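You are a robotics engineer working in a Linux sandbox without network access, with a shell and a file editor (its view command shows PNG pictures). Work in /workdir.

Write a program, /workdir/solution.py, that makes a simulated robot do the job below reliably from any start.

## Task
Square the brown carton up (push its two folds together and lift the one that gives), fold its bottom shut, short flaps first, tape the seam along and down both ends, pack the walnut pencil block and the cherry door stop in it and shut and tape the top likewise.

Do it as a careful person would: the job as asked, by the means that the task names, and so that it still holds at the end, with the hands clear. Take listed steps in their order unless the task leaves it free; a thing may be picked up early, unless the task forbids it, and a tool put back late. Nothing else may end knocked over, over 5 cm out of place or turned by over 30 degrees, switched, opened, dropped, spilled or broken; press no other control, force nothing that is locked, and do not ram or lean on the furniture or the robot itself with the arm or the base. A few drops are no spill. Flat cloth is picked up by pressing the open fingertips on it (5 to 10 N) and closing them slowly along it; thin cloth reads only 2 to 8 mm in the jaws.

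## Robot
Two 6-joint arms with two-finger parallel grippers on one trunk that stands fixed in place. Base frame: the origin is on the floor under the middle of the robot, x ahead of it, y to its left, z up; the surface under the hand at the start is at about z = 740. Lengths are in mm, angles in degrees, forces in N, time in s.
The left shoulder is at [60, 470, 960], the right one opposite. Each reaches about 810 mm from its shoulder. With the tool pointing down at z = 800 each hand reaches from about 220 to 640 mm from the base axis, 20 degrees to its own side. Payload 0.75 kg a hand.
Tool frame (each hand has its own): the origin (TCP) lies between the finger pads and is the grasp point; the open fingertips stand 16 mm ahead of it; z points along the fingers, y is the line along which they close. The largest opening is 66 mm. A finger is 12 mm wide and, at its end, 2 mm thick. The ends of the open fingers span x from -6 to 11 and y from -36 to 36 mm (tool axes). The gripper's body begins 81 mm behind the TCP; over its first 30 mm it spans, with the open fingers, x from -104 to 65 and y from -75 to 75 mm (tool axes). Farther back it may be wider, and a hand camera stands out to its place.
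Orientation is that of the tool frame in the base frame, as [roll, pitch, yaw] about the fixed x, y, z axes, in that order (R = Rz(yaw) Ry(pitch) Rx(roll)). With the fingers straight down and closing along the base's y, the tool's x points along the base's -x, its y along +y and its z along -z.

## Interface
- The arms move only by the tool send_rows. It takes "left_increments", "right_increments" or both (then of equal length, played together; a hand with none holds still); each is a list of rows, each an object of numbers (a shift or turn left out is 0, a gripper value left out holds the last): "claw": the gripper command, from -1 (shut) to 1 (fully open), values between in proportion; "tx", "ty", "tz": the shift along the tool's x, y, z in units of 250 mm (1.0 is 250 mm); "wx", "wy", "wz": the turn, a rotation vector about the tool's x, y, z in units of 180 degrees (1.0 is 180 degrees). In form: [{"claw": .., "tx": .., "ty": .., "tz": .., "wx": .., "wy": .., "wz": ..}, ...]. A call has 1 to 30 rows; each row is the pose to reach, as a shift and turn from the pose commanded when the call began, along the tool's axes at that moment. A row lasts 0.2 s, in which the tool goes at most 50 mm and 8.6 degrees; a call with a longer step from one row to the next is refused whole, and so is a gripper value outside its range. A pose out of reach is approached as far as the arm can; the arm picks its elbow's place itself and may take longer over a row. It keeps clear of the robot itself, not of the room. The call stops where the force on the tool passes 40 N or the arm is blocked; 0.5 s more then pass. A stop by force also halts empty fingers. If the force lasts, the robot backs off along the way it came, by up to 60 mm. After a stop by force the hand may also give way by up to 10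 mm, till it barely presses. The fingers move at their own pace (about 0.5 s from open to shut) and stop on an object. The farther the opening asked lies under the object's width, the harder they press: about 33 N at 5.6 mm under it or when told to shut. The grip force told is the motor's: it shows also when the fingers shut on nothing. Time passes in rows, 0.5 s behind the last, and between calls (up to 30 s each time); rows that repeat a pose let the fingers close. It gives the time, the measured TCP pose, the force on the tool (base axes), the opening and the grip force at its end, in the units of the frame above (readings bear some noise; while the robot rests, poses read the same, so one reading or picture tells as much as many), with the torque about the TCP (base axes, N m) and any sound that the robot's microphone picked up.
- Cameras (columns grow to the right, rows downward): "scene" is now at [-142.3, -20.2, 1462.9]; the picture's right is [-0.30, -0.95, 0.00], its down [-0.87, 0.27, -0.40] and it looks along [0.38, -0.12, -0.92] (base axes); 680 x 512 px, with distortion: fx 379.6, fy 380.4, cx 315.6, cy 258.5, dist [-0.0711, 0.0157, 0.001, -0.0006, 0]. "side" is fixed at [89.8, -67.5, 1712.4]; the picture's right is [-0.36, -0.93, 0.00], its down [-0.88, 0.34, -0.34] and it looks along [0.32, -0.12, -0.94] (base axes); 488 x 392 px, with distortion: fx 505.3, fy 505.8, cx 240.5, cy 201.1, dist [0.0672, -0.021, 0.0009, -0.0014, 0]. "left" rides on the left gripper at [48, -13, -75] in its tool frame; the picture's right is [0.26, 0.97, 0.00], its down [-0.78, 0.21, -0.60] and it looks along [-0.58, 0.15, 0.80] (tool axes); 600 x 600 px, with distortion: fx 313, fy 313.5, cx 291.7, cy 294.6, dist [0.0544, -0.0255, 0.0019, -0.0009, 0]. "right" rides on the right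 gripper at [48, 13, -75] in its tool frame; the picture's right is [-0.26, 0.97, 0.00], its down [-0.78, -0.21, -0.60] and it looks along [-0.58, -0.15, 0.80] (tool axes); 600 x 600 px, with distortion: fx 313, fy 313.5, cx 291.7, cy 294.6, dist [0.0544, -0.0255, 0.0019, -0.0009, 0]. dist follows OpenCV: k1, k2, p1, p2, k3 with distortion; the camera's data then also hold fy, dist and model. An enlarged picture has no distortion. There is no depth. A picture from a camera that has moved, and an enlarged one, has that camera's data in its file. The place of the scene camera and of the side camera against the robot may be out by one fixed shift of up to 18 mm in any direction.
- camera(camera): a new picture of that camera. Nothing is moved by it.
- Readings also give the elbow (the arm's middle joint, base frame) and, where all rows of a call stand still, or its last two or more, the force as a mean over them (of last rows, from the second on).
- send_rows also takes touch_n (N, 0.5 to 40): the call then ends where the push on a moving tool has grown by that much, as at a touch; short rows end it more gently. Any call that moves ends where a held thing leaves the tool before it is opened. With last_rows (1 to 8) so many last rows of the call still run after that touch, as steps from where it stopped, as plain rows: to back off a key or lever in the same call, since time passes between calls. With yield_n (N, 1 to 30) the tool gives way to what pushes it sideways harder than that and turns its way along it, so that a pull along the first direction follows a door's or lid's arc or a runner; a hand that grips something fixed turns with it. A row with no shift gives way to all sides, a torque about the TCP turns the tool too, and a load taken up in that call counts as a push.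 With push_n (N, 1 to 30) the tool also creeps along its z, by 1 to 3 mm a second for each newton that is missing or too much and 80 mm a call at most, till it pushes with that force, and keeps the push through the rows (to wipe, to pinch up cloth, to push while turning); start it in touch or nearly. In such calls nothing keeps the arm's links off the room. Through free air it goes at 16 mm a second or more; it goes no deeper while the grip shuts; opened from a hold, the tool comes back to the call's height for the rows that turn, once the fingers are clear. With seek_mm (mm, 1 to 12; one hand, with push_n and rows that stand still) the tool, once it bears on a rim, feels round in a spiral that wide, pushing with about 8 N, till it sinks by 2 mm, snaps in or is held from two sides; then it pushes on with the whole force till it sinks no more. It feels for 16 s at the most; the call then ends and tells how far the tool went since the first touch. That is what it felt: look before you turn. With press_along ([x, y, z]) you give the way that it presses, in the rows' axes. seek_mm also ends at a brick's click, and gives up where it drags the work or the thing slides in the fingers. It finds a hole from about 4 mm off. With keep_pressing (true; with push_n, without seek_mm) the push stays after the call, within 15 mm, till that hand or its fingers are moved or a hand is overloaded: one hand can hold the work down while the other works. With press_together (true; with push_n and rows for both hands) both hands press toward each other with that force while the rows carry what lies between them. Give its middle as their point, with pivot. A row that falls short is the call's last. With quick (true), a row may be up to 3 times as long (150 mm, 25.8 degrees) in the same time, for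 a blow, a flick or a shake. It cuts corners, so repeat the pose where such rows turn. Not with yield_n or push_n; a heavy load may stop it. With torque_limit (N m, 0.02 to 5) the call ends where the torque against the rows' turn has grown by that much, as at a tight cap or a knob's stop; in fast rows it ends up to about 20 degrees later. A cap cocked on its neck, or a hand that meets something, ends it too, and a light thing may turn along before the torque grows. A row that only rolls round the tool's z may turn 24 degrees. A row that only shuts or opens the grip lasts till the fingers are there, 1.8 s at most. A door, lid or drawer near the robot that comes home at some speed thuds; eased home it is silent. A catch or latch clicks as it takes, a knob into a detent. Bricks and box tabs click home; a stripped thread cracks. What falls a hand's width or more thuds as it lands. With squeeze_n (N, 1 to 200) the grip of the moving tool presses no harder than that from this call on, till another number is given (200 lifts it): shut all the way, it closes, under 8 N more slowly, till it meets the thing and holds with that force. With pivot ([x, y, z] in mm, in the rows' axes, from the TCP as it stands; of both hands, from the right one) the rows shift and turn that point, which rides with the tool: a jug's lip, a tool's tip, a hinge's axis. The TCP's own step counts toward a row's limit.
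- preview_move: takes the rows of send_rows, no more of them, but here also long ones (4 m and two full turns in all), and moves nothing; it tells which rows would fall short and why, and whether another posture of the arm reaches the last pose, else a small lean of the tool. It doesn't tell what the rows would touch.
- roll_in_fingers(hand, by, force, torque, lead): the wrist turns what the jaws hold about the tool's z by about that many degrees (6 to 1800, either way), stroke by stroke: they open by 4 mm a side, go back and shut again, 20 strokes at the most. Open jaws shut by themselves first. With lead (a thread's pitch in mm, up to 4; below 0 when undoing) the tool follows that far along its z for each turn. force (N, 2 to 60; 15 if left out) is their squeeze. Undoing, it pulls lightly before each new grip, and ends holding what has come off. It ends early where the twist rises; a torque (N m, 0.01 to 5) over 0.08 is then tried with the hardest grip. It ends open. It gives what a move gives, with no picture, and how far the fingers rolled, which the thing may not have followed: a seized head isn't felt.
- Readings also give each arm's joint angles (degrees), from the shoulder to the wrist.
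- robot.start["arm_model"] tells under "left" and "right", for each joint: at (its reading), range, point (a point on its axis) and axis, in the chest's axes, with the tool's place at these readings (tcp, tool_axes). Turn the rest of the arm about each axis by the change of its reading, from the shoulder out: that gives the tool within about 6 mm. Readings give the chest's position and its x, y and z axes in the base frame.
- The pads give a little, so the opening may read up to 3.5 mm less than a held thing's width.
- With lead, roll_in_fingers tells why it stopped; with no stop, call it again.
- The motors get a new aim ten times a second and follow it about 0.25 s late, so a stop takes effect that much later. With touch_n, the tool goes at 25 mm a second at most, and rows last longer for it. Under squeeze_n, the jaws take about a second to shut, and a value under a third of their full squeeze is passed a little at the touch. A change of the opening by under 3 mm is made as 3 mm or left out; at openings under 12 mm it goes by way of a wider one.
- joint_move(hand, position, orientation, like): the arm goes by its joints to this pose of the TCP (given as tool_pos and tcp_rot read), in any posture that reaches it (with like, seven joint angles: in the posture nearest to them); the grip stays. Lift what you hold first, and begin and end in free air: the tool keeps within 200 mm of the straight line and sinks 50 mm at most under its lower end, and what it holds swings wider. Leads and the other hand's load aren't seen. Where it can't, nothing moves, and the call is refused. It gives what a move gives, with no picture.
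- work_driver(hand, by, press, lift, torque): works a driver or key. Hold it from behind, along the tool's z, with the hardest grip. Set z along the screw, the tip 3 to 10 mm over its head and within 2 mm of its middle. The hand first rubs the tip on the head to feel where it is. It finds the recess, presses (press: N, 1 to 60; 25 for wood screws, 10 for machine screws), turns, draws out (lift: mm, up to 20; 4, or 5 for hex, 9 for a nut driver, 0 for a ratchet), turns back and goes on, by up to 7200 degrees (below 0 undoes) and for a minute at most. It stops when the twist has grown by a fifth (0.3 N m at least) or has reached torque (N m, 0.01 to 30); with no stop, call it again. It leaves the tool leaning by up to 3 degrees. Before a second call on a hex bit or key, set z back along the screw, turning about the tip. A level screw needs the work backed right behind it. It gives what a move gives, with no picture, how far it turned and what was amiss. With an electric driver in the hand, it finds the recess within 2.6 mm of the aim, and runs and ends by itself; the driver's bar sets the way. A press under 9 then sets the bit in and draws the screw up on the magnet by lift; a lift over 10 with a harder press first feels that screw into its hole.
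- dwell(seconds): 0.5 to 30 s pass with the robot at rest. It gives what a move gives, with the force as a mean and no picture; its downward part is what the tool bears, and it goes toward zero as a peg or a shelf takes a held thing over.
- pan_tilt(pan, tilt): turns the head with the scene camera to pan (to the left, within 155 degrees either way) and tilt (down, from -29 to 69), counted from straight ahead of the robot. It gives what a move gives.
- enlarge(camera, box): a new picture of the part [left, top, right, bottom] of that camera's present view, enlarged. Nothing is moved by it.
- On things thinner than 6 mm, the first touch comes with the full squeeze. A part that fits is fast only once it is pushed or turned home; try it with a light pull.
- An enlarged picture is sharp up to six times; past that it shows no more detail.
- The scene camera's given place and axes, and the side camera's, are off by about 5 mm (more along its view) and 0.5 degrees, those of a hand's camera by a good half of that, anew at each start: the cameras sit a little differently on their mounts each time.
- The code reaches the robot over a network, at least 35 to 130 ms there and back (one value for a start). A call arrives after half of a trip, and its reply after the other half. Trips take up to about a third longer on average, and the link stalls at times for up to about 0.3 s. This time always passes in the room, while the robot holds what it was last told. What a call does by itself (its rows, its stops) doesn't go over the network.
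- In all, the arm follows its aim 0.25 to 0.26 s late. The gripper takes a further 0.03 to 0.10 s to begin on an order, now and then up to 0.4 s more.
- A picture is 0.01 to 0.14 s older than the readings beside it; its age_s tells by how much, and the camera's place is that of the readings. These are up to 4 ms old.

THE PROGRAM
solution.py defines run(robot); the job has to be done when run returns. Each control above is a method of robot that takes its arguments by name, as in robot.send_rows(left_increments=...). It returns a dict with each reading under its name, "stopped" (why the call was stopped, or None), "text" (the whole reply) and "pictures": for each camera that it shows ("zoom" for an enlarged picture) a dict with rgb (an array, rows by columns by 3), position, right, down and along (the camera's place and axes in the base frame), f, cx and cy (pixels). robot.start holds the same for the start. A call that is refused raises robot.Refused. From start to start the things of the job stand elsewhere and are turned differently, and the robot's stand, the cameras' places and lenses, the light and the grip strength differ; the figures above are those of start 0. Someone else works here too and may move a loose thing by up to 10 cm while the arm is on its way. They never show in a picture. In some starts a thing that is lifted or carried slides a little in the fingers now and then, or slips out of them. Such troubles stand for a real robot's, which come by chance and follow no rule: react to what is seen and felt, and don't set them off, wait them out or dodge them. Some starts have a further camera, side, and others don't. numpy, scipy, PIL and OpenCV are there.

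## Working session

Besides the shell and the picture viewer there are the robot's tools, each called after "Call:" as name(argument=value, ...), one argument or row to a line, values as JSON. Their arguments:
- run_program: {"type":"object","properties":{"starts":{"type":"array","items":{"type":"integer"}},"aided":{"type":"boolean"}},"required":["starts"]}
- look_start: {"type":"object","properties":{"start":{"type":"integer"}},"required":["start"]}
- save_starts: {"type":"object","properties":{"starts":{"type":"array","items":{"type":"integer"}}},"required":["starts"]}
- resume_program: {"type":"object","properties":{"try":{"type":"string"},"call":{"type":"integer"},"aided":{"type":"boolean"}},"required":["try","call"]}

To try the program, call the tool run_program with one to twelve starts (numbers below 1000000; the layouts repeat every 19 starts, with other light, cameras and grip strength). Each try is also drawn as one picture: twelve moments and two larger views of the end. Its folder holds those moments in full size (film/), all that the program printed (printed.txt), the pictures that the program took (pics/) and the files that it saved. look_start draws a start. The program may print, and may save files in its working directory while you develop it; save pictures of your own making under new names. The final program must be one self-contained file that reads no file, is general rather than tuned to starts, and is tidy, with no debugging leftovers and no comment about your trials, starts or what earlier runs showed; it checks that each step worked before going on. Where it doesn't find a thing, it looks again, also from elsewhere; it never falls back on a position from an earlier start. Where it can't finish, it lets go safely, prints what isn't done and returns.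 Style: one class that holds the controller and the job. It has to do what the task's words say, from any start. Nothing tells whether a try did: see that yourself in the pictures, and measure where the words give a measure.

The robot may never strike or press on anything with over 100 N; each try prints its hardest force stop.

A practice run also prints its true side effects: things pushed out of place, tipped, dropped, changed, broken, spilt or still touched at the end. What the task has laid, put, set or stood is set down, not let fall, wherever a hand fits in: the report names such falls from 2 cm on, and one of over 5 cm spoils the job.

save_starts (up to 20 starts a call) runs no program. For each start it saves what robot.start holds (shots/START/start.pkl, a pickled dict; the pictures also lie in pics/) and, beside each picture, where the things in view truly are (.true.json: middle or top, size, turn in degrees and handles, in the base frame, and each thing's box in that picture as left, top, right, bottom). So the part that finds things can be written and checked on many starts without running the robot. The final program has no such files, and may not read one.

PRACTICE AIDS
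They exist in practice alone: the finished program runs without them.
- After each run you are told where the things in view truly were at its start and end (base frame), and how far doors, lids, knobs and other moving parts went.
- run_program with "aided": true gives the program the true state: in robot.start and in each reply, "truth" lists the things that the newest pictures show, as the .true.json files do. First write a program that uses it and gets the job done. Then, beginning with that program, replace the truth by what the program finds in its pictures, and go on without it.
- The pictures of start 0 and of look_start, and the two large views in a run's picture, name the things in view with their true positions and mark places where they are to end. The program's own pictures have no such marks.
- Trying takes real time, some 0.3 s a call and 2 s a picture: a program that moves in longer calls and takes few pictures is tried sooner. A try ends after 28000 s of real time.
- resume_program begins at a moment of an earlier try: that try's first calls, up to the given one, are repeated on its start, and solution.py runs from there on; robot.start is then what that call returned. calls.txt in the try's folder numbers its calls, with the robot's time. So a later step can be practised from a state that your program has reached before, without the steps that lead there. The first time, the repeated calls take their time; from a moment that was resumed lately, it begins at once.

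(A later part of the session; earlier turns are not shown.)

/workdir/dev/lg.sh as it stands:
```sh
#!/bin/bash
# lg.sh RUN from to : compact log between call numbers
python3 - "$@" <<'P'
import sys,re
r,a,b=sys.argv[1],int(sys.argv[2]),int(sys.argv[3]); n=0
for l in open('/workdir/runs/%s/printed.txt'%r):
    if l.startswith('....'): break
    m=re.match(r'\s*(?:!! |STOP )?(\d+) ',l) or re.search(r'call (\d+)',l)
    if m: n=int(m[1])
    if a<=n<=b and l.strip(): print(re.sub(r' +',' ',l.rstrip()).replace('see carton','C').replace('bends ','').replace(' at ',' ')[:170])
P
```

```bash
cd /workdir; cat src/p4.py; grep -n "def " src/p3.py src/p5.py src/p1.py src/p2.py
```

```text
    # ------------------------------------------------------------ looking

    def view(self, camera, thing=None):
        """Take a picture. The scene camera's is enlarged around the thing, if one is given."""
        if camera == 'scene' and thing:
            pixels = project(self.overview['lens'], self.camera_pose(self.overview), np.vstack(corners_of(thing)))
            size = np.array(self.overview['log'].shape[1::-1])
            half = size * np.clip(((np.ptp(pixels, axis=0) + 50) / size).max(), 1 / 5, 1) / 2
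            centre = np.clip((pixels.min(0) + pixels.max(0)) / 2, half, size - half)
            box = np.rint(np.r_[centre - half, centre + half]).astype(int).tolist()
            picture = self.call('enlarge', camera=camera, box=box)['pictures']['zoom']
        else:
            picture = self.call('camera', camera=camera)['pictures'][camera]
        U, _, V = np.linalg.svd(np.column_stack([picture['right'], picture['down'], picture['along']]))
        lens = (picture['f'], picture.get('fy', picture['f']), picture['cx'], picture['cy'], *picture.get('dist', [0] * 4)[:4])
        view = dict(camera=camera, log=log_colours(picture['rgb']), lens=lens, pose=(np.array(picture['position']), U @ V))
        view['screens'] = [BASE_PLATE] + self.thing_boxes(*[thing['name']] if thing else SEARCH)
        for hand in HANDS:
            view['screens'] += self.arm_boxes(hand)[:6 if hand == camera else None]
        if camera in HANDS:
            view['joints'] = self.joints(camera)
            view['pose'] = compose(invert(forward(camera, view['joints'])[0]), view['pose'])
            return view
        if not thing:
            self.overview = dict(view, cast=self.colour_cast(view))
        return dict(view, log=view['log'] - self.overview['cast'])

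    def colour_cast(self, view):
        """How the head's picture differs from the usual in brightness and colour, told by the robot's grey base plate."""
        plate = np.array(list(itertools.product((60, 100, 140), range(-250, 251, 50), [833.])))
        colours = sample(view['log'], project(view['lens'], self.camera_pose(view), plate)[None])[0]
        return (np.median(colours, axis=0) - (4.27, 0, 0)).astype(np.float32)

    def camera_pose(self, view, errors=None):
        errors = self.errors if errors is None else errors
        error = errors[ERRORS_OF[view['camera']]][-6:]
        pose = view['pose'][0] + error[:3], spin(error[3:]) @ view['pose'][1]
        return pose if view['camera'] == 'scene' else compose(self.arm(view['camera'], view['joints'], errors)[0], pose)

    def fitted(self, views, thing, spread):
        """The thing as it best fits the pictures, and how well. spread tells how it may differ from the guess."""
        views = [dict(view, seen_from=self.camera_pose(view)) for view in views]
        spread = np.diag(spread) if np.ndim(spread) == 1 else spread
        result = fit(views, lambda x, view: (varied(thing, x), view['seen_from']), np.zeros(len(spread)), spread)
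        return varied(thing, result['x']), result['match']

    @staticmethod
    def slack(thing, shift=7., turn=3., lift=1., tilt=.3, folds=.3, flaps=.5):
        """A spread for a fit. flaps counts for the carton's upper flaps, if it stands."""
        spread = [shift, shift, lift, tilt, tilt, turn]
        if thing['name'] == 'carton':
            top_up = thing['pose'][1][2, 1]
            spread += [folds] + [flaps if top_up < .7 else .5] * 4 + [flaps if top_up > -.7 else .5] * 4
        return np.array(spread)

    def flaps_swept(self, views, carton):
        """Try each upper flap through its whole range; their edges are too faint to guide the fit of the whole."""
        def merit(guess):
            probes = [probe(view, lambda x, v: (guess, self.camera_pose(v)), np.zeros(1), np.zeros((1, 1))) for view in views]
            return sum((polish([p], np.zeros(1), 1.5)[2] - .4).sum() for p in probes if p)

        for side in ('near', 'far', 'left', 'right'):
            flap = mouth(carton)[side]
            if side in HANDS and mouth(carton)['far']['angle'] > 60:  # it is covered
                continue
            angles = np.arange(-24, 126 if side in HANDS else 94, 3.)
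            if side == 'near' or flap['angle'] < 12:  # the near one looks the same beyond 50 degrees, and none shuts by itself
                angles = angles[(angles > 50) == (flap['angle'] > 50)]
            best = max(angles, key=lambda angle: merit(bent(carton, {flap['index']: angle})) - abs(angle - flap['angle']) / 25)
            carton = bent(carton, {flap['index']: best})
        return carton

    def see(self, name, camera='scene', resting=True, **slack):
        """Look at a thing where it is expected, and note how it is; tells whether it was there."""
        guess = grounded(self.things[name]) if resting else self.things[name]
        views = [self.view(camera, guess)]
        if camera in HANDS:  # from so near, glare changes the colours
            guess = dict(guess, colour=any_colour)
        thing, match = self.fitted(views, guess, self.slack(guess, **slack))
        if slack.get('flaps', 0) > 5 and abs(thing['pose'][1][2, 1]) > .7 and match > .25:
            thing, match = self.fitted(views, self.flaps_swept(views, thing), self.slack(thing, 1., .5, .5, .1, .5, 1.5))
        if match >= LEAST_MATCH[name]:
            self.things[name] = dict(self.things[name], pose=thing['pose'], bends=thing['bends'])
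        return match >= LEAST_MATCH[name]

    def search(self, guesses, reach, turns, view, **slack):
        """Search a picture for a thing around guesses of it; tells whether it was found. A match that would be
        mostly hidden counts for little."""
        name, camera = guesses[0]['name'], self.camera_pose(view)
        slack = dict(slack, shift=20. if name == 'leaflet' else 9., turn=5., lift=2.)
        view = dict(view, screens=view['screens'] + self.thing_boxes(name))
        tried = [self.fitted([view], place, self.slack(place, **slack)) for guess in guesses
                 for place in likely_places(view, camera, guess, reach, turns)]
        tried = [(thing, match * ramp(shadowed(skin(boxes_of(thing)), camera[0], view['screens']).mean(), .9, .5)) for thing, match in tried]
        thing, match = max(tried, key=lambda found: found[1])
        if match >= LEAST_MATCH[name]:
            self.things[name] = thing
        return match >= LEAST_MATCH[name]

    def guesses_of(self, name):
        """How a known thing may now lie, apart from a shift and a turn: the carton may have sprung or rolled."""
        thing = grounded(self.things[name])
        if name != 'carton':
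            return [thing]
        if not self.squared:
            return [thing] + [bent(thing, {0: shear}) for shear in (FLAT, 20, 40, 60, 80, 100)]
        return [grounded(dict(thing, pose=swung(thing['pose'], middle_of(thing), roll * thing['pose'][1][:, 0]))) for roll in (0, 90, -90)]

    def find(self, name, **slack):
        """Find a thing that rests on the table: where it was, near there, anywhere, and with the arms out of the way."""
        for attempt in range(3):
            known, (place, reach, turns) = name in self.things, SEARCH[name]
            if known and self.see(name, **slack):
                return self.things[name]
            view, searches = self.view('scene'), [([lying(name, *place)], reach, turns)]
            if known:
                searches = [(self.guesses_of(name), (150, 150), range(-48, 49, 8))]
                searches += [(ways_to_lie(name, *place), reach, range(0, 360, 12))] * (name != 'carton')
            if any(self.search(*search, view, **slack) and self.see(name, **slack) for search in searches):
                return self.things[name]
            self.stand_aside(attempt)
        raise RuntimeError('the %s is not to be seen' % name)

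    def stand_aside(self, attempt):
        """Take the free hands out of the head's view, to another place each time."""
        for hand in HANDS:
            if not self.held[hand] and not self.push[hand].any():
                self.travel(hand, shifted(PARKED[hand], attempt * (np.sign(SHOULDER[hand][1]) * 110 * LEFT + 40 * UP)), exact=False)

    def still_there(self, name, tolerance=5., cameras=('scene',), **slack):
        """Look again just before touching a thing, till a camera shows it; fail if it was moved meanwhile."""
        before = self.things[name]
        seen = any(self.see(name, camera, **slack) for camera in cameras)
        if not seen or self.steps(before['pose'], self.things[name]['pose'], tolerance, tolerance) > 1:
            raise RuntimeError('the %s is no longer where it was' % name)

    def find_table_edge(self):
        """How near to the robot the table reaches: a little nearer than its green mat, or than the nearest thing."""
        view, lines = self.view('scene'), np.arange(400, 195, -5.)
        points = np.array([[(x, y, TABLE) for y in range(-600, 301, 10)] for x in lines])
        green = (sample(view['log'], project(view['lens'], self.camera_pose(view), points))[..., 1] < -.1).sum(1) > 8
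        self.table_edge = min([*lines[np.logical_and.accumulate(green)]] + [middle_of(thing)[0] for thing in self.things.values()]) - 25

    def calibrate(self, count):
        """Find the errors of the arms' readings and of the cameras from views of the flat carton."""
        carton, size = self.find('carton'), len(self.errors)
        views = [self.view('scene', carton)]
        for hand in HANDS:
            for bearing, dip, roll in CALIBRATION_VIEWS[hand][:count]:
                R, side = pointing(bearing, dip, roll), np.sign(SHOULDER[hand][1])
                way = self.choose(hand, ([tip_at(middle_of(carton) + side * aside * LEFT - far * R[:, 2], R)]
                                         for aside in (40, 110, 180) for far in (150, 200, 260, 330)
                                         if far * sin(dip) > 105), opening=FULL_OPENING)
                if way:
                    self.travel(hand, way[0], FULL_OPENING, exact=False)
                    views.append(self.view(hand, carton))
            self.park(hand)
            self.still_there('carton', 4.)

        def model(x, view):
            camera, wobble = self.camera_pose(view, x[:size]), x[size + 15:]
            return varied(carton, x[size:size + 15]), (camera[0] + wobble[:3], spin(wobble[3:]) @ camera[1])

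        start = np.r_[self.errors, np.zeros(21)]
        prior = block_diag(np.linalg.cholesky(self.errors_cov), np.diag(self.slack(carton, 25., 2., 0., 0., .2, 0.)), np.zeros((6, 6)))
        x, cov, good = start, prior @ prior.T, []
        for view in views:
            sizes, modes = np.linalg.eigh(cov[:-6, :-6])
            spread = block_diag(modes * np.sqrt(np.where(sizes > 1e-6, sizes, 0)), np.diag([1.] * 3 + [.2] * 3))
            result = fit([view], model, np.r_[x[:-6], np.zeros(6)], spread, 3)
            if result['match'] > LEAST_MATCH['carton']:
                x, cov = result['x'], result['cov']
                good.append(view['camera'])
        if any(good.count(hand) < (sum(view['camera'] == hand for view in views) + 1) // 3 for hand in HANDS):
            raise RuntimeError('too few good views of the carton')
        self.errors, self.errors_cov = x[:size], cov[:size, :size]
        self.calibrated.update(camera for camera in good if good.count(camera) > 1)
        self.things['carton'] = varied(carton, x[size:size + 15])

src/p3.py:28:    def __init__(self, robot):
src/p3.py:42:    def call(self, control, **arguments):
src/p3.py:53:    def joints(self, hand):
src/p3.py:56:    def width(self, hand):
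src/p3.py:59:    def read_pose(self, hand):
src/p3.py:63:    def arm(self, hand, joints, errors=None):
src/p3.py:69:    def pose(self, hand):
src/p3.py:72:    def joints_for(self, hand, pose):
src/p3.py:78:    def start_afresh(self):
src/p3.py:84:    def aim(self, hand):
src/p3.py:87:    def holds(self, hand):
src/p3.py:90:    def tip(self, hand, pose):
src/p3.py:95:    def overshoot(self, hand):
src/p3.py:100:    def commands(self, hand, track, push):
src/p3.py:116:    def follow(self, tracks, push=None, opening=None):
src/p3.py:122:    def play(self, orders):
src/p3.py:157:    def increments(self, hand, poses):
src/p3.py:166:    def steps(a, b, length, angle):
src/p3.py:169:    def tracks(self, ways, step):
src/p3.py:183:    def move(self, step=12, push=None, opening=None, **ways):
src/p3.py:191:    def nudge(self, step=12, push=None, **offsets):
src/p3.py:194:    def bear(self, **pushes):
src/p3.py:198:    def grip(self, **openings):
src/p3.py:201:    def press(self, firmly=True, **pushes):
src/p3.py:215:    def relax(self, step=12, opening=None, **ways):
src/p3.py:220:    def grasp(self, hand, least, most):
src/p3.py:225:    def settle(self, *hands):
src/p3.py:240:    def arm_boxes(self, hand):
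src/p3.py:244:    def thing_boxes(self, *spared):
src/p3.py:249:    def obstacles(self, hand, spared=()):
src/p3.py:259:    def clearances(self, hand, track, boxes, opening=None):
src/p3.py:269:    def ease(self, hand, way, spared=(), opening=None):
src/p3.py:278:    def choose(self, hand, ways, spared=(), opening=None):
src/p3.py:289:    def detours(self, hand, start, end):
src/p3.py:303:    def free_track(self, hand, stops, boxes, opening, step):
src/p3.py:313:    def travel(self, hand, pose, opening=None, exact=True):
src/p3.py:331:    def park(self, *hands):
src/p5.py:4:    def survey(self):
src/p5.py:12:    def expect(self, angles):
src/p5.py:15:    def ducked(self, pose, angle):
src/p5.py:20:    def unbracing(brace, along):
src/p5.py:24:    def fold_way(self, hand, carton):
src/p5.py:29:        def approach(pose, out):
src/p5.py:41:    def squaring_ease(self, flat, least=0.):
src/p5.py:49:    def squaring_place(self, least=0., farthest=-235):
src/p5.py:59:    def clear_table(self):
src/p5.py:66:        def cost(spot):
src/p5.py:76:    def sliding_route(self, thing, goal):
src/p5.py:87:    def drag(self, goal):
src/p5.py:93:        def way(hand, route, along, dips=(62, 50, 40)):
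src/p5.py:117:    def bring_near(self):
src/p5.py:133:    def pop_open(self):
src/p5.py:149:        def skimming(hand, height, share):
src/p5.py:170:        def lifted(shear):
src/p5.py:184:    def unbrace(self, along):
src/p5.py:193:    def lean_over(self, seconds):
src/p5.py:200:        def at(angle, above=0., back=0., axes=None):
src/p5.py:236:    def square(self):
src/p5.py:250:    def free_spot(self, wanted, radius, *spared):
src/p5.py:256:    def standing_place(self):
src/p5.py:259:    def stand_up(self):
src/p5.py:273:        def lifting(skew):
src/p5.py:296:    def swivel(self, bearing, place):
src/p5.py:307:                def at(hand, dip, share, gap, height):
src/p5.py:330:    def roll_over(self):
src/p5.py:341:        def at(hand, axes, place, tilt, gap=0.):
src/p5.py:346:        def carried(place, tilt):
src/p1.py:27:def sin(angle):
src/p1.py:31:def cos(angle):
src/p1.py:35:def wrap(angle, period=360):
src/p1.py:39:def norm(v):
src/p1.py:43:def unit(v):
src/p1.py:47:def ramp(value, zero, one):
src/p1.py:51:def spin(vector):
src/p1.py:56:def turn_of(R):
src/p1.py:61:def heading(v):
src/p1.py:65:def toward(bearing):
src/p1.py:69:def frame(z, x):
src/p1.py:76:def pointing(bearing, dip, roll=0):
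src/p1.py:82:def compose(a, b):
src/p1.py:86:def invert(pose):
src/p1.py:90:def shifted(pose, offset):
src/p1.py:94:def swung(pose, centre, turn):
src/p1.py:100:def between(a, b, t):
src/p1.py:104:def block(x, y, z):
src/p1.py:110:def placed(pose, boxes):
src/p1.py:114:def skin(boxes, step=18):
src/p1.py:123:def distance(clouds, boxes, limit=60.):
src/p1.py:156:def forward(hand, joints):
src/p1.py:170:def inverse(hand, pose):
src/p1.py:186:def leeway(joints):
src/p1.py:191:def hand_boxes(hand, opening):
src/p1.py:203:def hand_skin(hand, opening):
src/p1.py:207:def limb_boxes(points, axes):
src/p1.py:213:def tip_at(point, R, across=2.5, sideways=0.):
src/p1.py:218:def touching(point, normal, R):
src/p2.py:4:def brown(c):
src/p2.py:8:def walnut(c):
src/p2.py:13:def cherry(c):
src/p2.py:17:def shaded_wood(c):
src/p2.py:22:def red(c):
src/p2.py:26:def amber(c):
src/p2.py:30:def black(c):
src/p2.py:34:def any_colour(c):
src/p2.py:38:def white(c):
src/p2.py:42:def solid(corners, colour, creases=False, step=9.):
src/p2.py:60:def cuboid(x, y, z):
src/p2.py:64:def cylinder(x, y, radius, heights, sides=24):
src/p2.py:93:def lying(name, x, y, yaw):
src/p2.py:99:def ways_to_lie(name, x, y, yaw):
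src/p2.py:107:def varied(thing, change):
src/p2.py:113:def bent(carton, angles):
src/p2.py:118:def part_poses(thing):
src/p2.py:136:def middle_of(thing):
src/p2.py:140:def grounded(thing):
src/p2.py:148:def mouth(carton):
src/p2.py:158:def on_flap(flap, angle, reach, off=0.):
src/p2.py:165:def boxes_of(thing):
src/p2.py:172:def colours_of(thing):
src/p2.py:176:def corners_of(thing):
src/p2.py:183:def log_colours(rgb):
src/p2.py:192:def project(lens, camera, points):
src/p2.py:204:def sample(image, pixels, border=cv2.BORDER_REPLICATE):
src/p2.py:209:def hidden(points, eye, normals, offsets):
src/p2.py:217:def shadowed(points, eye, boxes):
src/p2.py:227:def in_place(poses, bodies, points):
src/p2.py:232:def outline(thing, eye, screens):
src/p2.py:251:def probe(view, model, x, spread):
src/p2.py:275:def edge_profile(p, reach):
src/p2.py:287:def narrow(probes, mean, cov, rng, rounds=8, count=900):
src/p2.py:310:def polish(probes, mean, width):
src/p2.py:326:def fit(views, model, start, spread, sweeps=2):
src/p2.py:343:def likely_places(view, camera, thing, reach, turns, count=8, cell=4.):
```

```bash
cd /workdir; sed -n 1,335p src/p3.py
```

```text
# ---------------------------------------------------------------- the controller and the job

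PARKED = {'left': tip_at(np.array([330., 330., 1000.]), pointing(-40, 70)),
          'right': tip_at(np.array([330., -600., 1000.]), pointing(0, 85))}
CLEARANCE = 22.
# Where to search for each thing: the middle and usual yaw, how far from it, and the turns to try
SEARCH = {'leaflet': ((700, -150, -90), (200, 300), range(-36, 37, 6)),
          'carton': ((400, -180, -90), (240, 400), range(-72, 73, 6)),
          'tape gun': ((440, -400, 0), (260, 480), range(-80, 81, 8)),
          'pencil block': ((440, 20, 0), (200, 420), range(0, 180, 12)),
          'door stop': ((440, 20, 0), (200, 420), range(0, 360, 12))}
LEAST_MATCH = {'leaflet': .4, 'carton': .5, 'tape gun': .42, 'pencil block': .6, 'door stop': .55}
# Bearing, dip and roll of the hands for the calibration; they span the postures of the job
CALIBRATION_VIEWS = {'left': [(-70, 55, 0), (-80, 58, -85), (-105, 38, 0), (-70, 55, 70),
                              (-50, 75, 0), (-95, 30, -50), (-115, 55, 20), (-85, 42, 30)],
                     'right': [(0, 88, 0), (75, 55, 0), (90, 35, -80), (30, 50, 70),
                               (115, 55, 0), (50, 40, 0), (90, 70, -90), (65, 45, -90)]}
# Along each loose thing: where it balances; along each item: the ends by which it is lowered into the carton
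BALANCE = {'pencil block': 0., 'door stop': -30., 'tape gun': 20.}
ITEMS = {'pencil block': (-39., 39.), 'door stop': (-44.,)}
TAIL = 58.  # how far the tape goes down an end wall, as on the leaflet
ATTEMPTS = 6


class CartonPacker:
    """Moves the two arms, keeps track of the things, and does the job step by step."""

    def __init__(self, robot):
        self.robot, self.reading, self.sounds = robot, robot.start, ''
        self.errors, self.errors_cov = np.zeros(len(ERROR_SIZES)), np.diag(ERROR_SIZES ** 2)
        self.calibrated, self.things, self.overview, self.taken_at = set(), {}, None, {}
        self.table_edge, self.gun_home, self.gun_out = None, None, False
        self.squared, self.lifted, self.packed = False, set(), set()
        self.taped = {}  # by short flap: whether the tape that was laid toward that end was seen to hold
        self.opening = {hand: float(robot.start[hand + '_gripper_width']) for hand in HANDS}
        self.held = dict.fromkeys(HANDS)  # a thing's name and its pose in tool axes
        self.sent, self.goal, self.lean, self.trim, self.push = {}, {}, {}, {}, {}
        self.start_afresh()

    # ------------------------------------------------------------ readings

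    def call(self, control, **arguments):
        reply = getattr(self.robot, control)(**arguments)
        if 'left_tool_pos' in reply:
            self.reading = reply
        self.sounds += ' '.join(line for line in reply.get('text', '').splitlines() if line.startswith('heard'))
        for hand in HANDS:
            if self.held[hand]:
                name, pose = self.held[hand]
                self.things[name] = dict(self.things[name], pose=compose(self.pose(hand), pose))
        return reply

    def joints(self, hand):
        return np.delete(np.array(self.reading[hand + '_joint angles'], float), 2)

    def width(self, hand):
        return self.reading[hand + '_gripper_width']

    def read_pose(self, hand):
        R = Rotation.from_euler('xyz', self.reading[hand + '_tcp_rot'], degrees=True).as_matrix()
        return np.array(self.reading[hand + '_tool_pos'], float), R

    def arm(self, hand, joints, errors=None):
        """Where the tool and the joints truly are at these joint readings."""
        error = (self.errors if errors is None else errors)[ERRORS_OF[hand]]
        pose, points, axes = forward(hand, joints + error[:6])
        return shifted(pose, error[6:9]), points + error[6:9], axes

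    def pose(self, hand):
        return self.arm(hand, self.joints(hand))[0]

    def joints_for(self, hand, pose):
        """The joint readings at which the tool truly has this pose; None if it is too far."""
        error = self.errors[ERRORS_OF[hand]]
        joints = inverse(hand, shifted(pose, -error[6:9]))
        return None if joints is None else joints - error[:6]

    def start_afresh(self):
        """Take the present poses as the commanded ones, as the robot does at the start and after a stop."""
        for hand in HANDS:
            self.sent[hand], self.goal[hand] = self.read_pose(hand), self.joints(hand)
            self.lean[hand], self.trim[hand], self.push[hand] = np.zeros(6), np.zeros(6), np.zeros(3)

    def aim(self, hand):
        return self.arm(hand, self.goal[hand])[0]

    def holds(self, hand):
        return self.held[hand] and self.held[hand][0]

    def tip(self, hand, pose):
        """What a hand touches things with at this pose: its fingertips, or the tape gun's roller."""
        offset = compose(self.held[hand][1], (ROLLER, np.eye(3)))[0] if self.holds(hand) == 'tape gun' else 16 * UP
        return pose[0] + pose[1] @ offset

    def overshoot(self, hand):
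        return self.tip(hand, self.pose(hand)) - self.tip(hand, self.aim(hand))

    # ------------------------------------------------------------ moving

    def commands(self, hand, track, push):
        """The poses to command so that the soft, rubbing joints follow a track while the tool's push goes over
        to the given one."""
        poses, before = [], self.push[hand]
        for k, joints in enumerate(track):
            self.lean[hand] = np.clip(self.lean[hand] + (joints - self.goal[hand]) / .15, -1, 1)
            self.goal[hand], self.push[hand] = joints, before + (push - before) * (k + 1) / len(track)
            pose, points, axes = self.arm(hand, joints)
            falling, rising = JOINT_LAG.copy()
            falling[1] *= ((points[2] + 1.5 * points[3] - 2.5 * points[0]) @ np.cross(axes[1], UP)) / 1000
            lag = falling + (rising - falling) * (self.lean[hand] + 1) / 2
            torques = np.cross(axes, self.tip(hand, pose) - points) @ self.push[hand] / 1000
            order = joints - lag + self.trim[hand] + np.degrees(torques / JOINT_STIFFNESS)
            poses.append(forward(hand, np.clip(order, JOINT_RANGE[0] - [0, 0, 6, 0, 0, 0], JOINT_RANGE[1]))[0])
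        return poses

    def follow(self, tracks, push=None, opening=None):
        """Play joint tracks of one or both hands. push and opening are given by hand; both last beyond the call."""
        count, push = max(map(len, tracks.values())), dict(self.push, **push or {})
        self.opening.update(opening or {})
        self.play({hand: self.commands(hand, track + track[-1:] * (count - len(track)), push[hand]) for hand, track in tracks.items()})

    def play(self, orders):
        """Command lists of poses, by hand, in rows that are short enough."""
        rows = [{hand: self.sent[hand] for hand in orders}]
        for poses in zip(*orders.values()):
            legs = {hand: (rows[-1][hand], pose) for hand, pose in zip(orders, poses)}
            parts = max(self.steps(*leg, 45, 8) for leg in legs.values())
            rows += [{hand: between(*leg, (k + 1) / parts) for hand, leg in legs.items()} for k in range(parts)]
        del rows[0]
        while rows:
            reply = self.call('send_rows', **{hand + '_increments': self.increments(hand, [row[hand] for row in rows[:30]])
                                              for hand in orders})
            stopped = reply['stopped']
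            short = re.search(r'(\w+) hand out of reach.*?row (\d+).*?short by ([\d.]+) mm', reply['text'])
            freed = re.search(r'row (\d+) \((\w+) hand\): the held thing left', stopped or '')
            if freed and self.opening[freed[2]]:  # open fingers were only wedged apart
                rest = {hand: [row.get(hand, self.sent[hand]) for row in rows[int(freed[1]) - 1:]] for hand in HANDS}
                self.sent = {hand: self.read_pose(hand) for hand in HANDS}
                return self.play(rest)
            played = int(short[2]) if short else min(30, len(rows))
            self.sent.update(rows[played - 1])
            del rows[:played]
            if short:  # the call has ended at that row, with the command where the arm got to
                asked = self.sent[short[1]]
                self.sent[short[1]] = shifted(asked, float(short[3]) * unit(self.read_pose(short[1])[0] - asked[0]))
            if stopped:
                self.start_afresh()
            for hand in HANDS:
                if self.held[hand] and (self.width(hand) < 12 or freed and freed[2] == hand):
                    name, self.held[hand] = self.holds(hand), None
                    position, R = self.things[name]['pose']
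                    self.things[name] = lying(name, *position[:2], heading(R[:, 1]) - 90)
                    raise RuntimeError('the %s has slipped out of the hand' % name)
            if stopped or short and float(short[3]) > 20:
                raise RuntimeError('a move was stopped: ' + (stopped or short[0]))

    def increments(self, hand, poses):
        rows, claw = [], 2 * self.opening[hand] / FULL_OPENING - 1
        for pose in poses:
            shift, R = compose(invert(self.sent[hand]), pose)
            values = np.r_[shift / 250, turn_of(R) / 180, np.clip(claw, -1, 1)].tolist()
            rows.append(dict(zip(('tx', 'ty', 'tz', 'wx', 'wy', 'wz', 'claw'), values)))
        return rows

    @staticmethod
    def steps(a, b, length, angle):
        return max(1, math.ceil(norm(b[0] - a[0]) / length), math.ceil(norm(turn_of(a[1].T @ b[1])) / angle))

    def tracks(self, ways, step):
        """Joint tracks along straight lines through each hand's poses, in step with each other; None if a hand
        can't follow its way."""
        tracks = {hand: [] for hand in ways}
        for k in range(max(map(len, ways.values())) - 1):
            legs = {hand: way[k:k + 2] for hand, way in ways.items() if k + 1 < len(way)}
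            count = max(self.steps(*leg, step, min(6, step / 2)) for leg in legs.values())
            for hand, leg in legs.items():
                tracks[hand] += [self.joints_for(hand, between(*leg, (j + 1) / count)) for j in range(count)]
        for track in tracks.values():
            if min(map(leeway, track)) < -1.5 or np.abs(np.diff(track, axis=0)).max(initial=0) > 60:
                return None
        return tracks

    def move(self, step=12, push=None, opening=None, **ways):
        """Move hands in straight lines to a pose, or through a list of poses; step is the way of a row."""
        ways = {hand: [self.aim(hand)] + (way if isinstance(way, list) else [way]) for hand, way in ways.items()}
        tracks = self.tracks(ways, step)
        if not tracks:
            raise RuntimeError('a move is out of reach')
        self.follow(tracks, push, opening)

    def nudge(self, step=12, push=None, **offsets):
        self.move(step, push, **{hand: shifted(self.aim(hand), offset) for hand, offset in offsets.items()})

    def bear(self, **pushes):
        """Change the force with which hands press, where they are."""
        self.follow({hand: [self.goal[hand]] * 3 for hand in pushes}, push=pushes)

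    def grip(self, **openings):
        self.follow({hand: [self.goal[hand]] * 3 for hand in openings}, opening=openings)

    def press(self, firmly=True, **pushes):
        """Press on what the hands are at, and move their aims to where it truly is; tells by how much, by hand."""
        self.bear(**pushes)
        moved = dict.fromkeys(pushes, np.zeros(3))
        for _ in range(4):
            offsets = {hand: unit(push) * (unit(push) @ self.overshoot(hand)) for hand, push in pushes.items()}
            if max(map(norm, offsets.values())) < 2:
                return moved
            self.nudge(4, **offsets)
            moved = {hand: moved[hand] + offsets[hand] for hand in pushes}
        if firmly and max(map(norm, offsets.values())) > 4:
            raise RuntimeError('a hand found nothing to press on')
        return moved

    def relax(self, step=12, opening=None, **ways):
        """Stop pressing, and then move away."""
        self.follow({hand: [self.goal[hand]] * 2 for hand in ways}, push=dict.fromkeys(ways, np.zeros(3)), opening=opening)
        self.move(step, **ways)

    def grasp(self, hand, least, most):
        self.grip(**{hand: 0.})
        if not least < self.width(hand) < most:
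            raise RuntimeError('the %s hand missed its hold' % hand)

    def settle(self, *hands):
        """In free air: take out what the joints still fall short of their goal."""
        for _ in range(3):
            off = [hand for hand in hands if self.steps(self.pose(hand), self.aim(hand), 1.5, .7) > 1]
            if not off:
                return
            for hand in off:
                short = self.goal[hand] - self.joints(hand)
                lean = np.where(np.abs(short) > .12, np.sign(short), self.lean[hand])
                self.trim[hand] = np.clip(self.trim[hand] + short * np.where(lean == self.lean[hand], 1, .3), -4, 4)
                self.lean[hand] = lean
            self.follow({hand: [self.goal[hand]] for hand in off})

    # ------------------------------------------------------------ keeping clear

    def arm_boxes(self, hand):
        pose, points, axes = self.arm(hand, self.joints(hand))
        return placed(pose, hand_boxes(hand, self.width(hand))) + limb_boxes(points, axes)

    def thing_boxes(self, *spared):
        """The room that the things take. Spare things by name, and the carton's bodies by number."""
        return [box for name, thing in self.things.items() if name not in spared
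                for k, box in enumerate(boxes_of(thing)) if name != 'carton' or k not in spared]

    def obstacles(self, hand, spared=()):
        """What a hand must keep clear of. Until the things are found, that is all the room they might take."""
        spared += (self.holds(hand),)
        boxes = [BASE_PLATE] + ARM_FEET + self.thing_boxes(*spared)
        boxes += [] if 'table' in spared else [TABLE_TOP]
        boxes += [] if 'arm' in spared else self.arm_boxes(HANDS[hand == 'left'])
        if 'leaflet' not in self.things:
            boxes += [block((150, 900), (-900, 900), (TABLE, 840)), block((660, 900), (-550, 250), (TABLE, 1010))]
        return boxes

    def clearances(self, hand, track, boxes, opening=None):
        """How near the hand, what it holds and the forearm come to the boxes at each point of a track."""
        points = hand_skin(hand, round(self.opening[hand] if opening is None else opening))
        if self.held[hand]:
            name, pose = self.held[hand]
            points = np.vstack([points, skin(boxes_of(dict(self.things[name], pose=pose)))])
        arms = [self.arm(hand, joints) for joints in track]
        forearms = [np.linspace(arm[1][2], arm[1][3], 12) for arm in arms]
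        return np.minimum(distance([points @ R.T + p for (p, R), _, _ in arms], boxes), distance(forearms, boxes, 100.) - 36)

    def ease(self, hand, way, spared=(), opening=None):
        """How well a hand can play a list of poses: 1 with room to spare in joints and space, 0 or less if not at all."""
        tracks = self.tracks({hand: way[:1] + way}, 35)
        if not tracks:
            return -1.
        track = np.array(tracks[hand])
        room = self.clearances(hand, track, self.obstacles(hand, spared), opening).min()
        return min(1., min(map(leeway, track)) / 10, (track[:, 4].min() - 6) / 14, (room - 2) / 16)

    def choose(self, hand, ways, spared=(), opening=None):
        """The first of the ways that a hand plays with ease, else the easiest; None if it can play none."""
        best, chosen = 0., None
        for way in ways:
            ease = self.ease(hand, way, spared, opening)
            if ease > best + .05 * bool(chosen):
                best, chosen = ease, way
            if best > .94:
                break
        return chosen

    def detours(self, hand, start, end):
        """Lists of joint readings to go by: none at first, then ever bolder ones, back from and above both ends."""
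        yield []
        rng = np.random.default_rng(0)
        for boldness in np.linspace(.3, 1.5, 400):
            vias = []
            for joints in (start, end):
                pose = self.arm(hand, joints)[0]
                offset = rng.uniform(0, 180) * UP - rng.uniform(0, 120) * pose[1][:, 2] + rng.normal(0, 50, 3) * LEVEL
                via = self.joints_for(hand, shifted(pose, boldness * offset))
                if leeway(via) > 0 and rng.random() < .8:
                    vias.append(via)
            yield vias

    def free_track(self, hand, stops, boxes, opening, step):
        """The joint track through these readings if it keeps clear, else None. Near its ends less room will do."""
        track = stops[:1]
        for a, b in zip(stops, stops[1:]):
            track += list(np.linspace(a, b, 3 + int(norm((b - a) * [10, 10, 8, 6, 6, 5]) / step))[1:])
        gone = np.r_[0, np.cumsum(norm(np.diff([self.arm(hand, joints)[0][0] for joints in track], axis=0)))]
        room = self.clearances(hand, track, boxes, opening)
        needed = np.minimum(max(room[0], 0) + .15 * gone, max(room[-1], 0) + .15 * (gone[-1] - gone)) - 3
        return track if (room >= np.minimum(needed, CLEARANCE))[1:-1].all() else None

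    def travel(self, hand, pose, opening=None, exact=True):
        """Go to a pose through free air, around whatever is in the way."""
        start, end = self.goal[hand], self.joints_for(hand, pose)
        if leeway(end) < 0:
            raise RuntimeError('the %s hand cannot reach' % hand)
        boxes, opening = self.obstacles(hand), self.opening[hand] if opening is None else opening
        for vias in self.detours(hand, start, end):
            track = self.free_track(hand, [start] + vias + [end], boxes, opening, 28)
            if track and self.free_track(hand, [start] + vias + [end], boxes, opening, 7):
                break
        else:
            raise RuntimeError('the %s hand finds no free way' % hand)
        self.trim[hand], self.push[hand] = np.zeros(6), np.zeros(3)
        closing = [start] * 2 * (opening < self.opening[hand] - 10)
        self.follow({hand: closing + track[1:-1] + [(track[-2] + 2 * end) / 3, end]}, opening={hand: opening})
        if exact:
            self.settle(hand)

    def park(self, *hands):
        for hand in hands or HANDS:
            if norm(self.aim(hand)[0] - PARKED[hand][0]) > 40:
                self.travel(hand, PARKED[hand], exact=False)
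```

```bash
cd /workdir; dev/lg.sh 117_start177 900 1500 | cut -c1-150 | head -150
```

```text
 900 C 0.65 [362,-149,793] yaw -89 [90,90,90,92,90,90,89,90,90] true [90,90,90,90,90,90,90,90,90] err [0,0,2] [3,-1,1]
== 16_1 shut_long_flaps call 903 t 2002 cpu 155
 904 C 0.69 [362,-148,794] yaw -90 [89,90,90,92,90,90,90,90,90] true [90,?,?,?,?,?,?,90,90] err [1,0,2] [1,0,2]
 905 C 0.68 [362,-148,794] yaw -90 [89,90,90,92,90,90,90,90,90] true [90,?,?,?,?,?,?,90,90] err [1,0,1] [1,0,2]
== 16_2 take_gun call 912 t 2017 cpu 156
 913 see tape gun 0.63 [450,-620,768] yaw 9 err [6,-2,-1] 0 tilt 0/0
 917 see tape gun 0.60 [450,-620,768] yaw 9 err [6,-2,-1] 0 tilt 0/0
STOP 922 stopped in row 11 (right hand): the held thing left the tool; the commanded pose is now the measured one
!! 923 16_2 the tape gun has slipped out of the hand take_gun:1753 move:2217 move:780 [90,90,90,90,90,90,90,90,90]
 929 see tape gun 0.29 FAIL [411,-638,768] yaw 11 err [-31,-10,-1] 0 tilt 0/0
 930 search tape gun 0.74 [450,-630,767] yaw 11 err [8,-2,-2] 0 tilt 0/0
 931 see tape gun 0.60 [447,-630,768] yaw 11 err [5,-2,-1] 0 tilt 0/0
== 16_0 face_untaped_end call 931 t 2047 cpu 157
 932 C 0.70 [362,-148,794] yaw -90 [89,90,90,92,90,90,90,90,90] true [90,?,?,?,?,?,?,?,90] err [1,0,2] [1,0,2]
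 933 C 0.69 [362,-148,794] yaw -90 [89,90,90,92,90,90,90,90,90] true [90,?,?,?,?,?,?,?,90] err [1,0,2] [1,0,2]
 943 C 0.70 [362,-148,793] yaw -90 [89,90,90,92,90,90,90,90,90] true [90,90,90,90,?,90,90,90,90] err [1,0,1] [2,0,1]
 950 C 0.70 [362,-149,793] yaw -90 [89,90,90,92,90,90,90,90,90] true [90,90,90,90,?,90,90,90,90] err [2,0,1] [1,1,1]
 956 C 0.69 [362,-149,793] yaw -90 [89,90,90,92,90,90,90,90,90] true [90,90,90,90,?,90,90,90,90] err [2,0,1] [1,0,1]
 963 C 0.69 [362,-149,793] yaw -90 [89,90,90,92,90,90,90,90,90] true [90,90,90,90,?,90,90,90,90] err [1,0,1] [2,1,1]
 967 C 0.70 [362,-149,793] yaw -90 [89,90,90,92,90,90,90,90,90] true [90,90,90,90,?,90,90,90,90] err [1,0,1] [2,1,1]
 974 C 0.70 [362,-150,794] yaw -90 [89,90,90,92,90,90,90,90,90] true [90,90,90,90,?,90,90,90,90] err [1,0,2] [2,1,2]
== 16_1 shut_long_flaps call 977 t 2122 cpu 160
 978 C 0.69 [362,-150,794] yaw -90 [89,90,90,92,90,90,90,90,90] true [90,?,?,?,?,?,?,?,90] err [1,0,2] [2,1,2]
 979 C 0.68 [362,-151,793] yaw -90 [89,90,90,92,90,90,90,90,90] true [90,?,?,?,?,?,?,?,90] err [1,0,1] [2,1,1]
== 16_2 take_gun call 984 t 2135 cpu 160
 985 see tape gun 0.62 [447,-630,768] yaw 11 err [5,-2,-1] 0 tilt 0/0
 988 see tape gun 0.57 [450,-630,768] yaw 11 err [8,-2,-1] 0 tilt 0/0
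 994 held 0.69 [600,-599,924] yaw 15 err [3,1,0] 4 tilt 79/79 in tool [-6,18,100] [0,-92,1] pivot 88 across -5 dip 79 roller [635,-641,784]
== 16_3 tape_half call 994 t 2155 cpu 162
 995 C 0.68 [362,-151,793] yaw -90 [89,90,90,92,90,90,90,90,90] true [90,90,90,90,?,90,90,90,90] err [1,0,1] [2,0,1]
 1001 held 0.73 [362,-143,1040] yaw 90 err [3,1,0] 0 tilt 90/90 in tool [-6,19,100] [0,-92,2] pivot 88 across -5 dip 69 roller [361,-142,890]
 1004 heard: rip
 1006 heard: rip, rip, rip
 1013 held 0.70 [372,-414,911] yaw 88 err [3,0,2] 0 tilt 88/88 in tool [-5,17,102] [1,-92,1] pivot 88 across -4 dip 7 roller [376,-280,844]
 1018 heard: snap
 1024 C 0.59 [362,-151,794] yaw -90 [89,90,90,92,90,90,90,90,90] true [90,90,90,?,90,90,90,90,90] err [1,0,2] [2,1,2]
 1025 tape scene True [37,52,41,53,-1,1,-2,1]
== 17_0 return_gun call 1025 t 2216 cpu 167
 1027 held 0.74 [366,-412,973] yaw 87 err [3,0,1] 1 tilt 89/88 in tool [-5,17,101] [2,-92,1] pivot 88 across -3 dip 66 roller [368,-402,823]
 1036 see tape gun 0.64 [442,-632,768] yaw 3 err [5,-3,-1] 0 tilt 0/0
== 17_1 mend_tail call 1036 t 2243 cpu 169
 1037 C 0.59 [362,-150,794] yaw -90 [89,90,90,92,90,90,90,90,90] true [90,?,?,?,?,?,?,?,90] err [1,0,2] [2,1,2]
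 1039 tape right False [-1,1,-1,1,-1,2,-1,1]
 1041 tape right False [-1,1,1,2,-1,1,-1,1]
 1042 C 0.60 [362,-151,794] yaw -90 [89,90,90,92,90,90,90,90,90] true [90,90,90,90,90,90,90,90,90] err [1,0,2] [2,1,2]
 1043 C 0.60 [362,-150,794] yaw -90 [89,90,90,92,90,90,90,90,90] true [90,90,90,90,?,90,90,90,90] err [1,0,2] [2,1,2]
 1049 see tape gun 0.68 [442,-633,768] yaw 3 err [5,-4,-1] 0 tilt 0/0
 1051 see tape gun 0.59 [442,-632,768] yaw 3 err [5,-3,-1] 0 tilt 0/0
STOP 1054 stopped in row 13 (right hand): the held thing left the tool; the commanded pose is now the measured one
!! 1055 17_1 the tape gun has slipped out of the hand mend_tail:1818 take_gun:1753 move:2217 [90,90,90,90,?,90,90,90,90]
 1061 see tape gun 0.30 FAIL [413,-650,768] yaw 2 err [-24,-3,-1] 0 tilt 0/0
 1062 search tape gun 0.77 [445,-650,767] yaw 2 err [8,-3,-2] 0 tilt 0/0
 1063 see tape gun 0.65 [443,-650,768] yaw 2 err [6,-3,-1] 0 tilt 0/0
== 17_0 return_gun call 1063 t 2293 cpu 172
 1064 see tape gun 0.64 [445,-650,768] yaw 1 err [8,-3,-1] 0 tilt 0/0
== 17_1 mend_tail call 1064 t 2293 cpu 172
 1065 C 0.59 [362,-150,794] yaw -90 [89,90,90,92,90,90,90,90,90] true [90,?,?,?,?,?,?,?,90] err [1,0,2] [2,1,2]
 1067 tape right False [-3,1,-2,1,-1,1,0,0]
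 1069 tape right False [-1,0,-1,1,-2,1,-1,0]
 1070 C 0.59 [362,-151,794] yaw -90 [89,90,90,92,90,90,90,90,90] true [90,90,90,90,90,90,90,90,90] err [1,0,2] [2,1,2]
 1071 C 0.60 [362,-150,794] yaw -90 [89,90,90,92,90,90,90,90,90] true [90,90,90,90,?,90,90,90,90] err [1,0,2] [2,1,2]
 1077 see tape gun 0.64 [443,-650,768] yaw 2 err [6,-3,-1] 0 tilt 0/0
 1079 see tape gun 0.62 [443,-650,768] yaw 2 err [6,-3,-1] 0 tilt 0/0
 1085 held 0.67 [600,-643,925] yaw 7 err [4,0,2] 4 tilt 79/80 in tool [-6,19,98] [0,-91,2] pivot 88 across -6 dip 79 roller [626,-689,786]
 1086 C 0.58 [362,-151,793] yaw -90 [89,90,90,92,90,90,90,90,90] true [90,90,90,90,?,90,90,90,90] err [1,0,1] [2,0,1]
 1092 held 0.73 [363,-143,1039] yaw 90 err [3,1,0] 1 tilt 89/89 in tool [-6,19,101] [0,-91,2] pivot 88 across -6 dip 69 roller [363,-141,889]
 1095 heard: rip
 1096 heard: rip, rip, rip
 1103 held 0.69 [372,-416,910] yaw 88 err [3,0,1] 0 tilt 88/88 in tool [-6,17,101] [1,-91,1] pivot 88 across -5 dip 6 roller [376,-282,844]
 1108 heard: snap
 1114 C 0.59 [362,-151,794] yaw -90 [89,90,90,92,90,90,90,90,90] true [90,?,?,?,90,90,90,90,90] err [1,0,2] [2,1,2]
 1115 tape scene True [38,53,40,53,0,1,-1,0]
 1117 held 0.73 [365,-414,975] yaw 86 err [3,0,1] 0 tilt 88/88 in tool [-5,17,100] [1,-91,1] pivot 88 across -5 dip 66 roller [368,-404,826]
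 1127 see tape gun 0.63 [447,-627,768] yaw 2 err [6,-2,-1] 0 tilt 0/0
 1128 C 0.59 [362,-150,794] yaw -90 [89,90,90,92,90,90,90,90,90] true [90,?,?,?,?,?,?,?,90] err [1,0,2] [2,1,2]
 1130 tape right False [-2,1,-2,2,-2,0,-1,1]
 1132 tape right False [-2,0,-1,2,-2,1,-2,1]
!! 1133 17_1 the tape does not go down the end mend_tail:1820 [90,90,90,90,90,90,90,90,90]
== 17_0 return_gun call 1136 t 2444 cpu 185
 1137 see tape gun 0.63 [448,-627,768] yaw 2 err [7,-2,-1] 0 tilt 0/0
== 17_1 mend_tail call 1137 t 2444 cpu 185
 1138 C 0.60 [362,-150,794] yaw -90 [89,90,90,92,90,90,90,90,90] true [90,?,?,?,?,?,?,?,90] err [1,0,2] [2,1,2]
 1140 tape right False [-2,0,0,1,-2,1,-1,1]
 1142 tape right False [-1,0,-1,2,-2,2,-2,1]
 1143 C 0.59 [362,-151,794] yaw -90 [89,90,90,92,90,90,90,90,90] true [90,90,90,90,90,90,90,90,90] err [1,0,2] [2,1,2]
 1144 C 0.59 [362,-150,794] yaw -90 [89,90,90,92,90,90,90,90,90] true [90,90,90,90,90,90,90,90,90] err [1,0,2] [2,1,2]
 1150 see tape gun 0.68 [447,-628,768] yaw 2 err [6,-3,-1] 0 tilt 0/0
 1152 see tape gun 0.60 [448,-627,768] yaw 2 err [7,-2,-1] 0 tilt 0/0
 1158 held 0.68 [602,-619,925] yaw 7 err [3,0,2] 3 tilt 79/79 in tool [-5,18,98] [0,-92,1] pivot 88 across -4 dip 79 roller [630,-665,786]
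 1159 C 0.57 [362,-150,794] yaw -90 [89,90,90,92,90,90,90,90,90] true [90,90,90,90,90,90,90,90,90] err [1,0,2] [2,1,2]
 1165 held 0.73 [363,-142,1040] yaw 89 err [2,1,0] 1 tilt 89/89 in tool [-7,19,100] [0,-92,2] pivot 87 across -5 dip 69 roller [364,-139,890]
 1167 heard: rip
 1169 heard: rip, rip, rip
 1176 held 0.68 [369,-410,909] yaw 88 err [3,1,1] 0 tilt 89/89 in tool [-6,17,101] [1,-92,1] pivot 88 across -4 dip 7 roller [372,-277,841]
 1181 heard: snap
 1187 C 0.58 [362,-151,794] yaw -90 [89,90,90,92,90,90,90,90,90] true [90,90,90,?,90,90,90,90,90] err [1,0,2] [2,0,2]
 1188 tape scene True [39,53,41,52,-1,1,-1,1]
 1190 held 0.74 [363,-410,975] yaw 87 err [3,0,1] 1 tilt 89/88 in tool [-5,17,100] [2,-92,1] pivot 87 across -3 dip 66 roller [365,-400,825]
 1200 see tape gun 0.63 [443,-630,768] yaw 3 err [5,-3,-1] 0 tilt 0/0
 1201 C 0.59 [362,-151,794] yaw -90 [89,90,90,92,90,90,90,90,90] true [90,?,?,?,?,?,?,?,90] err [1,0,2] [2,1,2]
 1203 tape right False [-2,0,-1,1,-1,1,-1,1]
 1205 tape right False [-1,1,0,1,-1,1,-1,1]
!! 1206 17_1 the tape does not go down the end mend_tail:1820 [90,90,90,90,90,90,90,90,90]
== 17_0 return_gun call 1209 t 2593 cpu 198
 1210 see tape gun 0.64 [443,-630,768] yaw 3 err [5,-3,-1] 0 tilt 0/0
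== 17_1 mend_tail call 1210 t 2593 cpu 198
 1211 C 0.59 [362,-150,794] yaw -90 [89,90,90,92,90,90,90,90,90] true [90,?,?,?,?,?,?,?,90] err [1,1,2] [2,1,2]
 1213 tape right False [-1,1,-1,1,-1,1,-1,1]
 1215 tape right False [-1,0,-1,1,-2,1,-1,1]
 1216 C 0.60 [362,-150,794] yaw -90 [89,90,90,92,90,90,90,90,90] true [90,90,90,90,90,90,90,90,90] err [1,0,2] [2,1,2]
 1217 C 0.60 [362,-150,794] yaw -90 [89,90,90,92,90,90,90,90,90] true [90,90,90,90,90,90,90,90,90] err [1,0,2] [2,1,2]
 1224 see tape gun 0.68 [443,-630,768] yaw 3 err [5,-3,-1] 0 tilt 0/0
 1226 see tape gun 0.61 [443,-630,768] yaw 3 err [5,-3,-1] 0 tilt 0/0
 1231 held 0.68 [598,-619,924] yaw 7 err [3,1,2] 3 tilt 78/79 in tool [-6,19,98] [0,-92,1] pivot 87 across -4 dip 78 roller [627,-666,785]
 1232 C 0.57 [362,-151,793] yaw -90 [89,90,90,92,90,90,90,90,90] true [90,90,90,90,90,90,90,90,90] err [1,0,1] [3,0,1]
 1239 held 0.73 [364,-142,1041] yaw 88 err [3,1,1] 0 tilt 89/89 in tool [-7,19,102] [0,-92,1] pivot 87 across -4 dip 69 roller [365,-139,891]
 1243 heard: rip
 1244 heard: rip, rip, rip
 1251 held 0.69 [370,-413,907] yaw 89 err [2,1,2] 0 tilt 89/88 in tool [-6,18,102] [1,-92,1] pivot 87 across -4 dip 7 roller [373,-280,839]
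 1256 heard: snap
 1262 C 0.59 [362,-150,794] yaw -90 [89,90,90,92,90,90,90,90,90] true [90,90,90,?,90,90,90,90,90] err [1,0,2] [2,1,2]
 1263 tape scene True [37,52,40,54,0,1,-1,0]
 1265 held 0.73 [365,-414,973] yaw 86 err [3,0,1] 1 tilt 88/88 in tool [-6,17,100] [2,-93,1] pivot 87 across -3 dip 66 roller [369,-403,824]
 1275 see tape gun 0.63 [440,-630,768] yaw 4 err [5,-3,-1] 0 tilt 0/0
 1276 C 0.59 [362,-150,794] yaw -90 [89,90,90,92,90,90,90,90,90] true [90,?,?,?,?,?,?,?,90] err [1,0,2] [2,1,2]
 1278 tape right False [-2,0,-1,1,-3,1,-1,1]
 1280 tape right False [-1,0,0,2,-2,0,-1,1]
!! 1281 17_1 the tape does not go down the end mend_tail:1820 [90,90,90,90,90,90,90,90,90]
== 17_0 return_gun call 1284 t 2743 cpu 209
 1285 see tape gun 0.63 [440,-630,768] yaw 4 err [5,-3,-1] 0 tilt 0/0
== 17_1 mend_tail call 1285 t 2743 cpu 209
 1286 C 0.59 [362,-151,794] yaw -90 [89,90,90,92,90,90,90,90,90] true [90,?,?,?,?,?,?,?,90] err [1,0,2] [2,1,2]
 1288 tape right False [-2,1,-2,1,-2,1,-2,1]
 1290 tape right False [-1,0,0,1,-2,1,-1,1]
 1291 C 0.60 [362,-150,794] yaw -90 [89,90,90,92,90,90,90,90,90] true [90,90,90,90,90,90,90,90,90] err [1,0,2] [2,1,2]
 1292 C 0.60 [362,-150,794] yaw -90 [89,90,90,92,90,90,90,90,90] true [90,90,90,90,90,90,90,90,90] err [1,0,2] [2,1,2]
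 1300 see tape gun 0.69 [440,-630,768] yaw 4 err [5,-3,-1] 0 tilt 0/0
 1303 see tape gun 0.61 [440,-630,768] yaw 4 err [5,-3,-1] 0 tilt 0/0
 1308 held 0.69 [593,-617,927] yaw 10 err [3,0,2] 4 tilt 80/80 in tool [-3,19,98] [0,-91,1] pivot 88 across -3 dip 80 roller [621,-662,787]
 1309 C 0.57 [362,-151,793] yaw -90 [89,90,90,92,90,90,90,90,90] true [90,90,90,90,90,90,90,90,90] err [1,0,1] [2,0,1]
 1315 held 0.73 [363,-143,1040] yaw 89 err [2,1,0] 0 tilt 89/89 in tool [-4,18,100] [0,-91,2] pivot 88 across -4 dip 69 roller [364,-141,891]
 1320 heard: rip
 1321 heard: rip, rip, rip
 1328 held 0.69 [372,-415,909] yaw 89 err [3,1,2] 0 tilt 89/88 in tool [-3,18,101] [1,-91,1] pivot 89 across -3 dip 7 roller [374,-282,841]
 1333 heard: snap
 1339 C 0.59 [362,-150,794] yaw -90 [89,90,90,92,90,90,90,90,90] true [90,90,90,?,90,90,90,90,90] err [1,0,2] [2,1,2]
 1340 tape scene True [40,53,41,54,-1,1,-1,0]
 1342 held 0.73 [366,-413,973] yaw 87 err [2,0,1] 0 tilt 89/88 in tool [-3,17,100] [2,-91,1] pivot 88 across -3 dip 66 roller [369,-403,824]
 1352 see tape gun 0.63 [442,-631,768] yaw 4 err [6,-3,-1] 0 tilt 0/0
 1353 C 0.59 [362,-150,794] yaw -90 [89,90,90,92,90,90,90,90,90] true [90,?,?,?,?,?,?,?,90] err [1,0,2] [2,1,2]
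```

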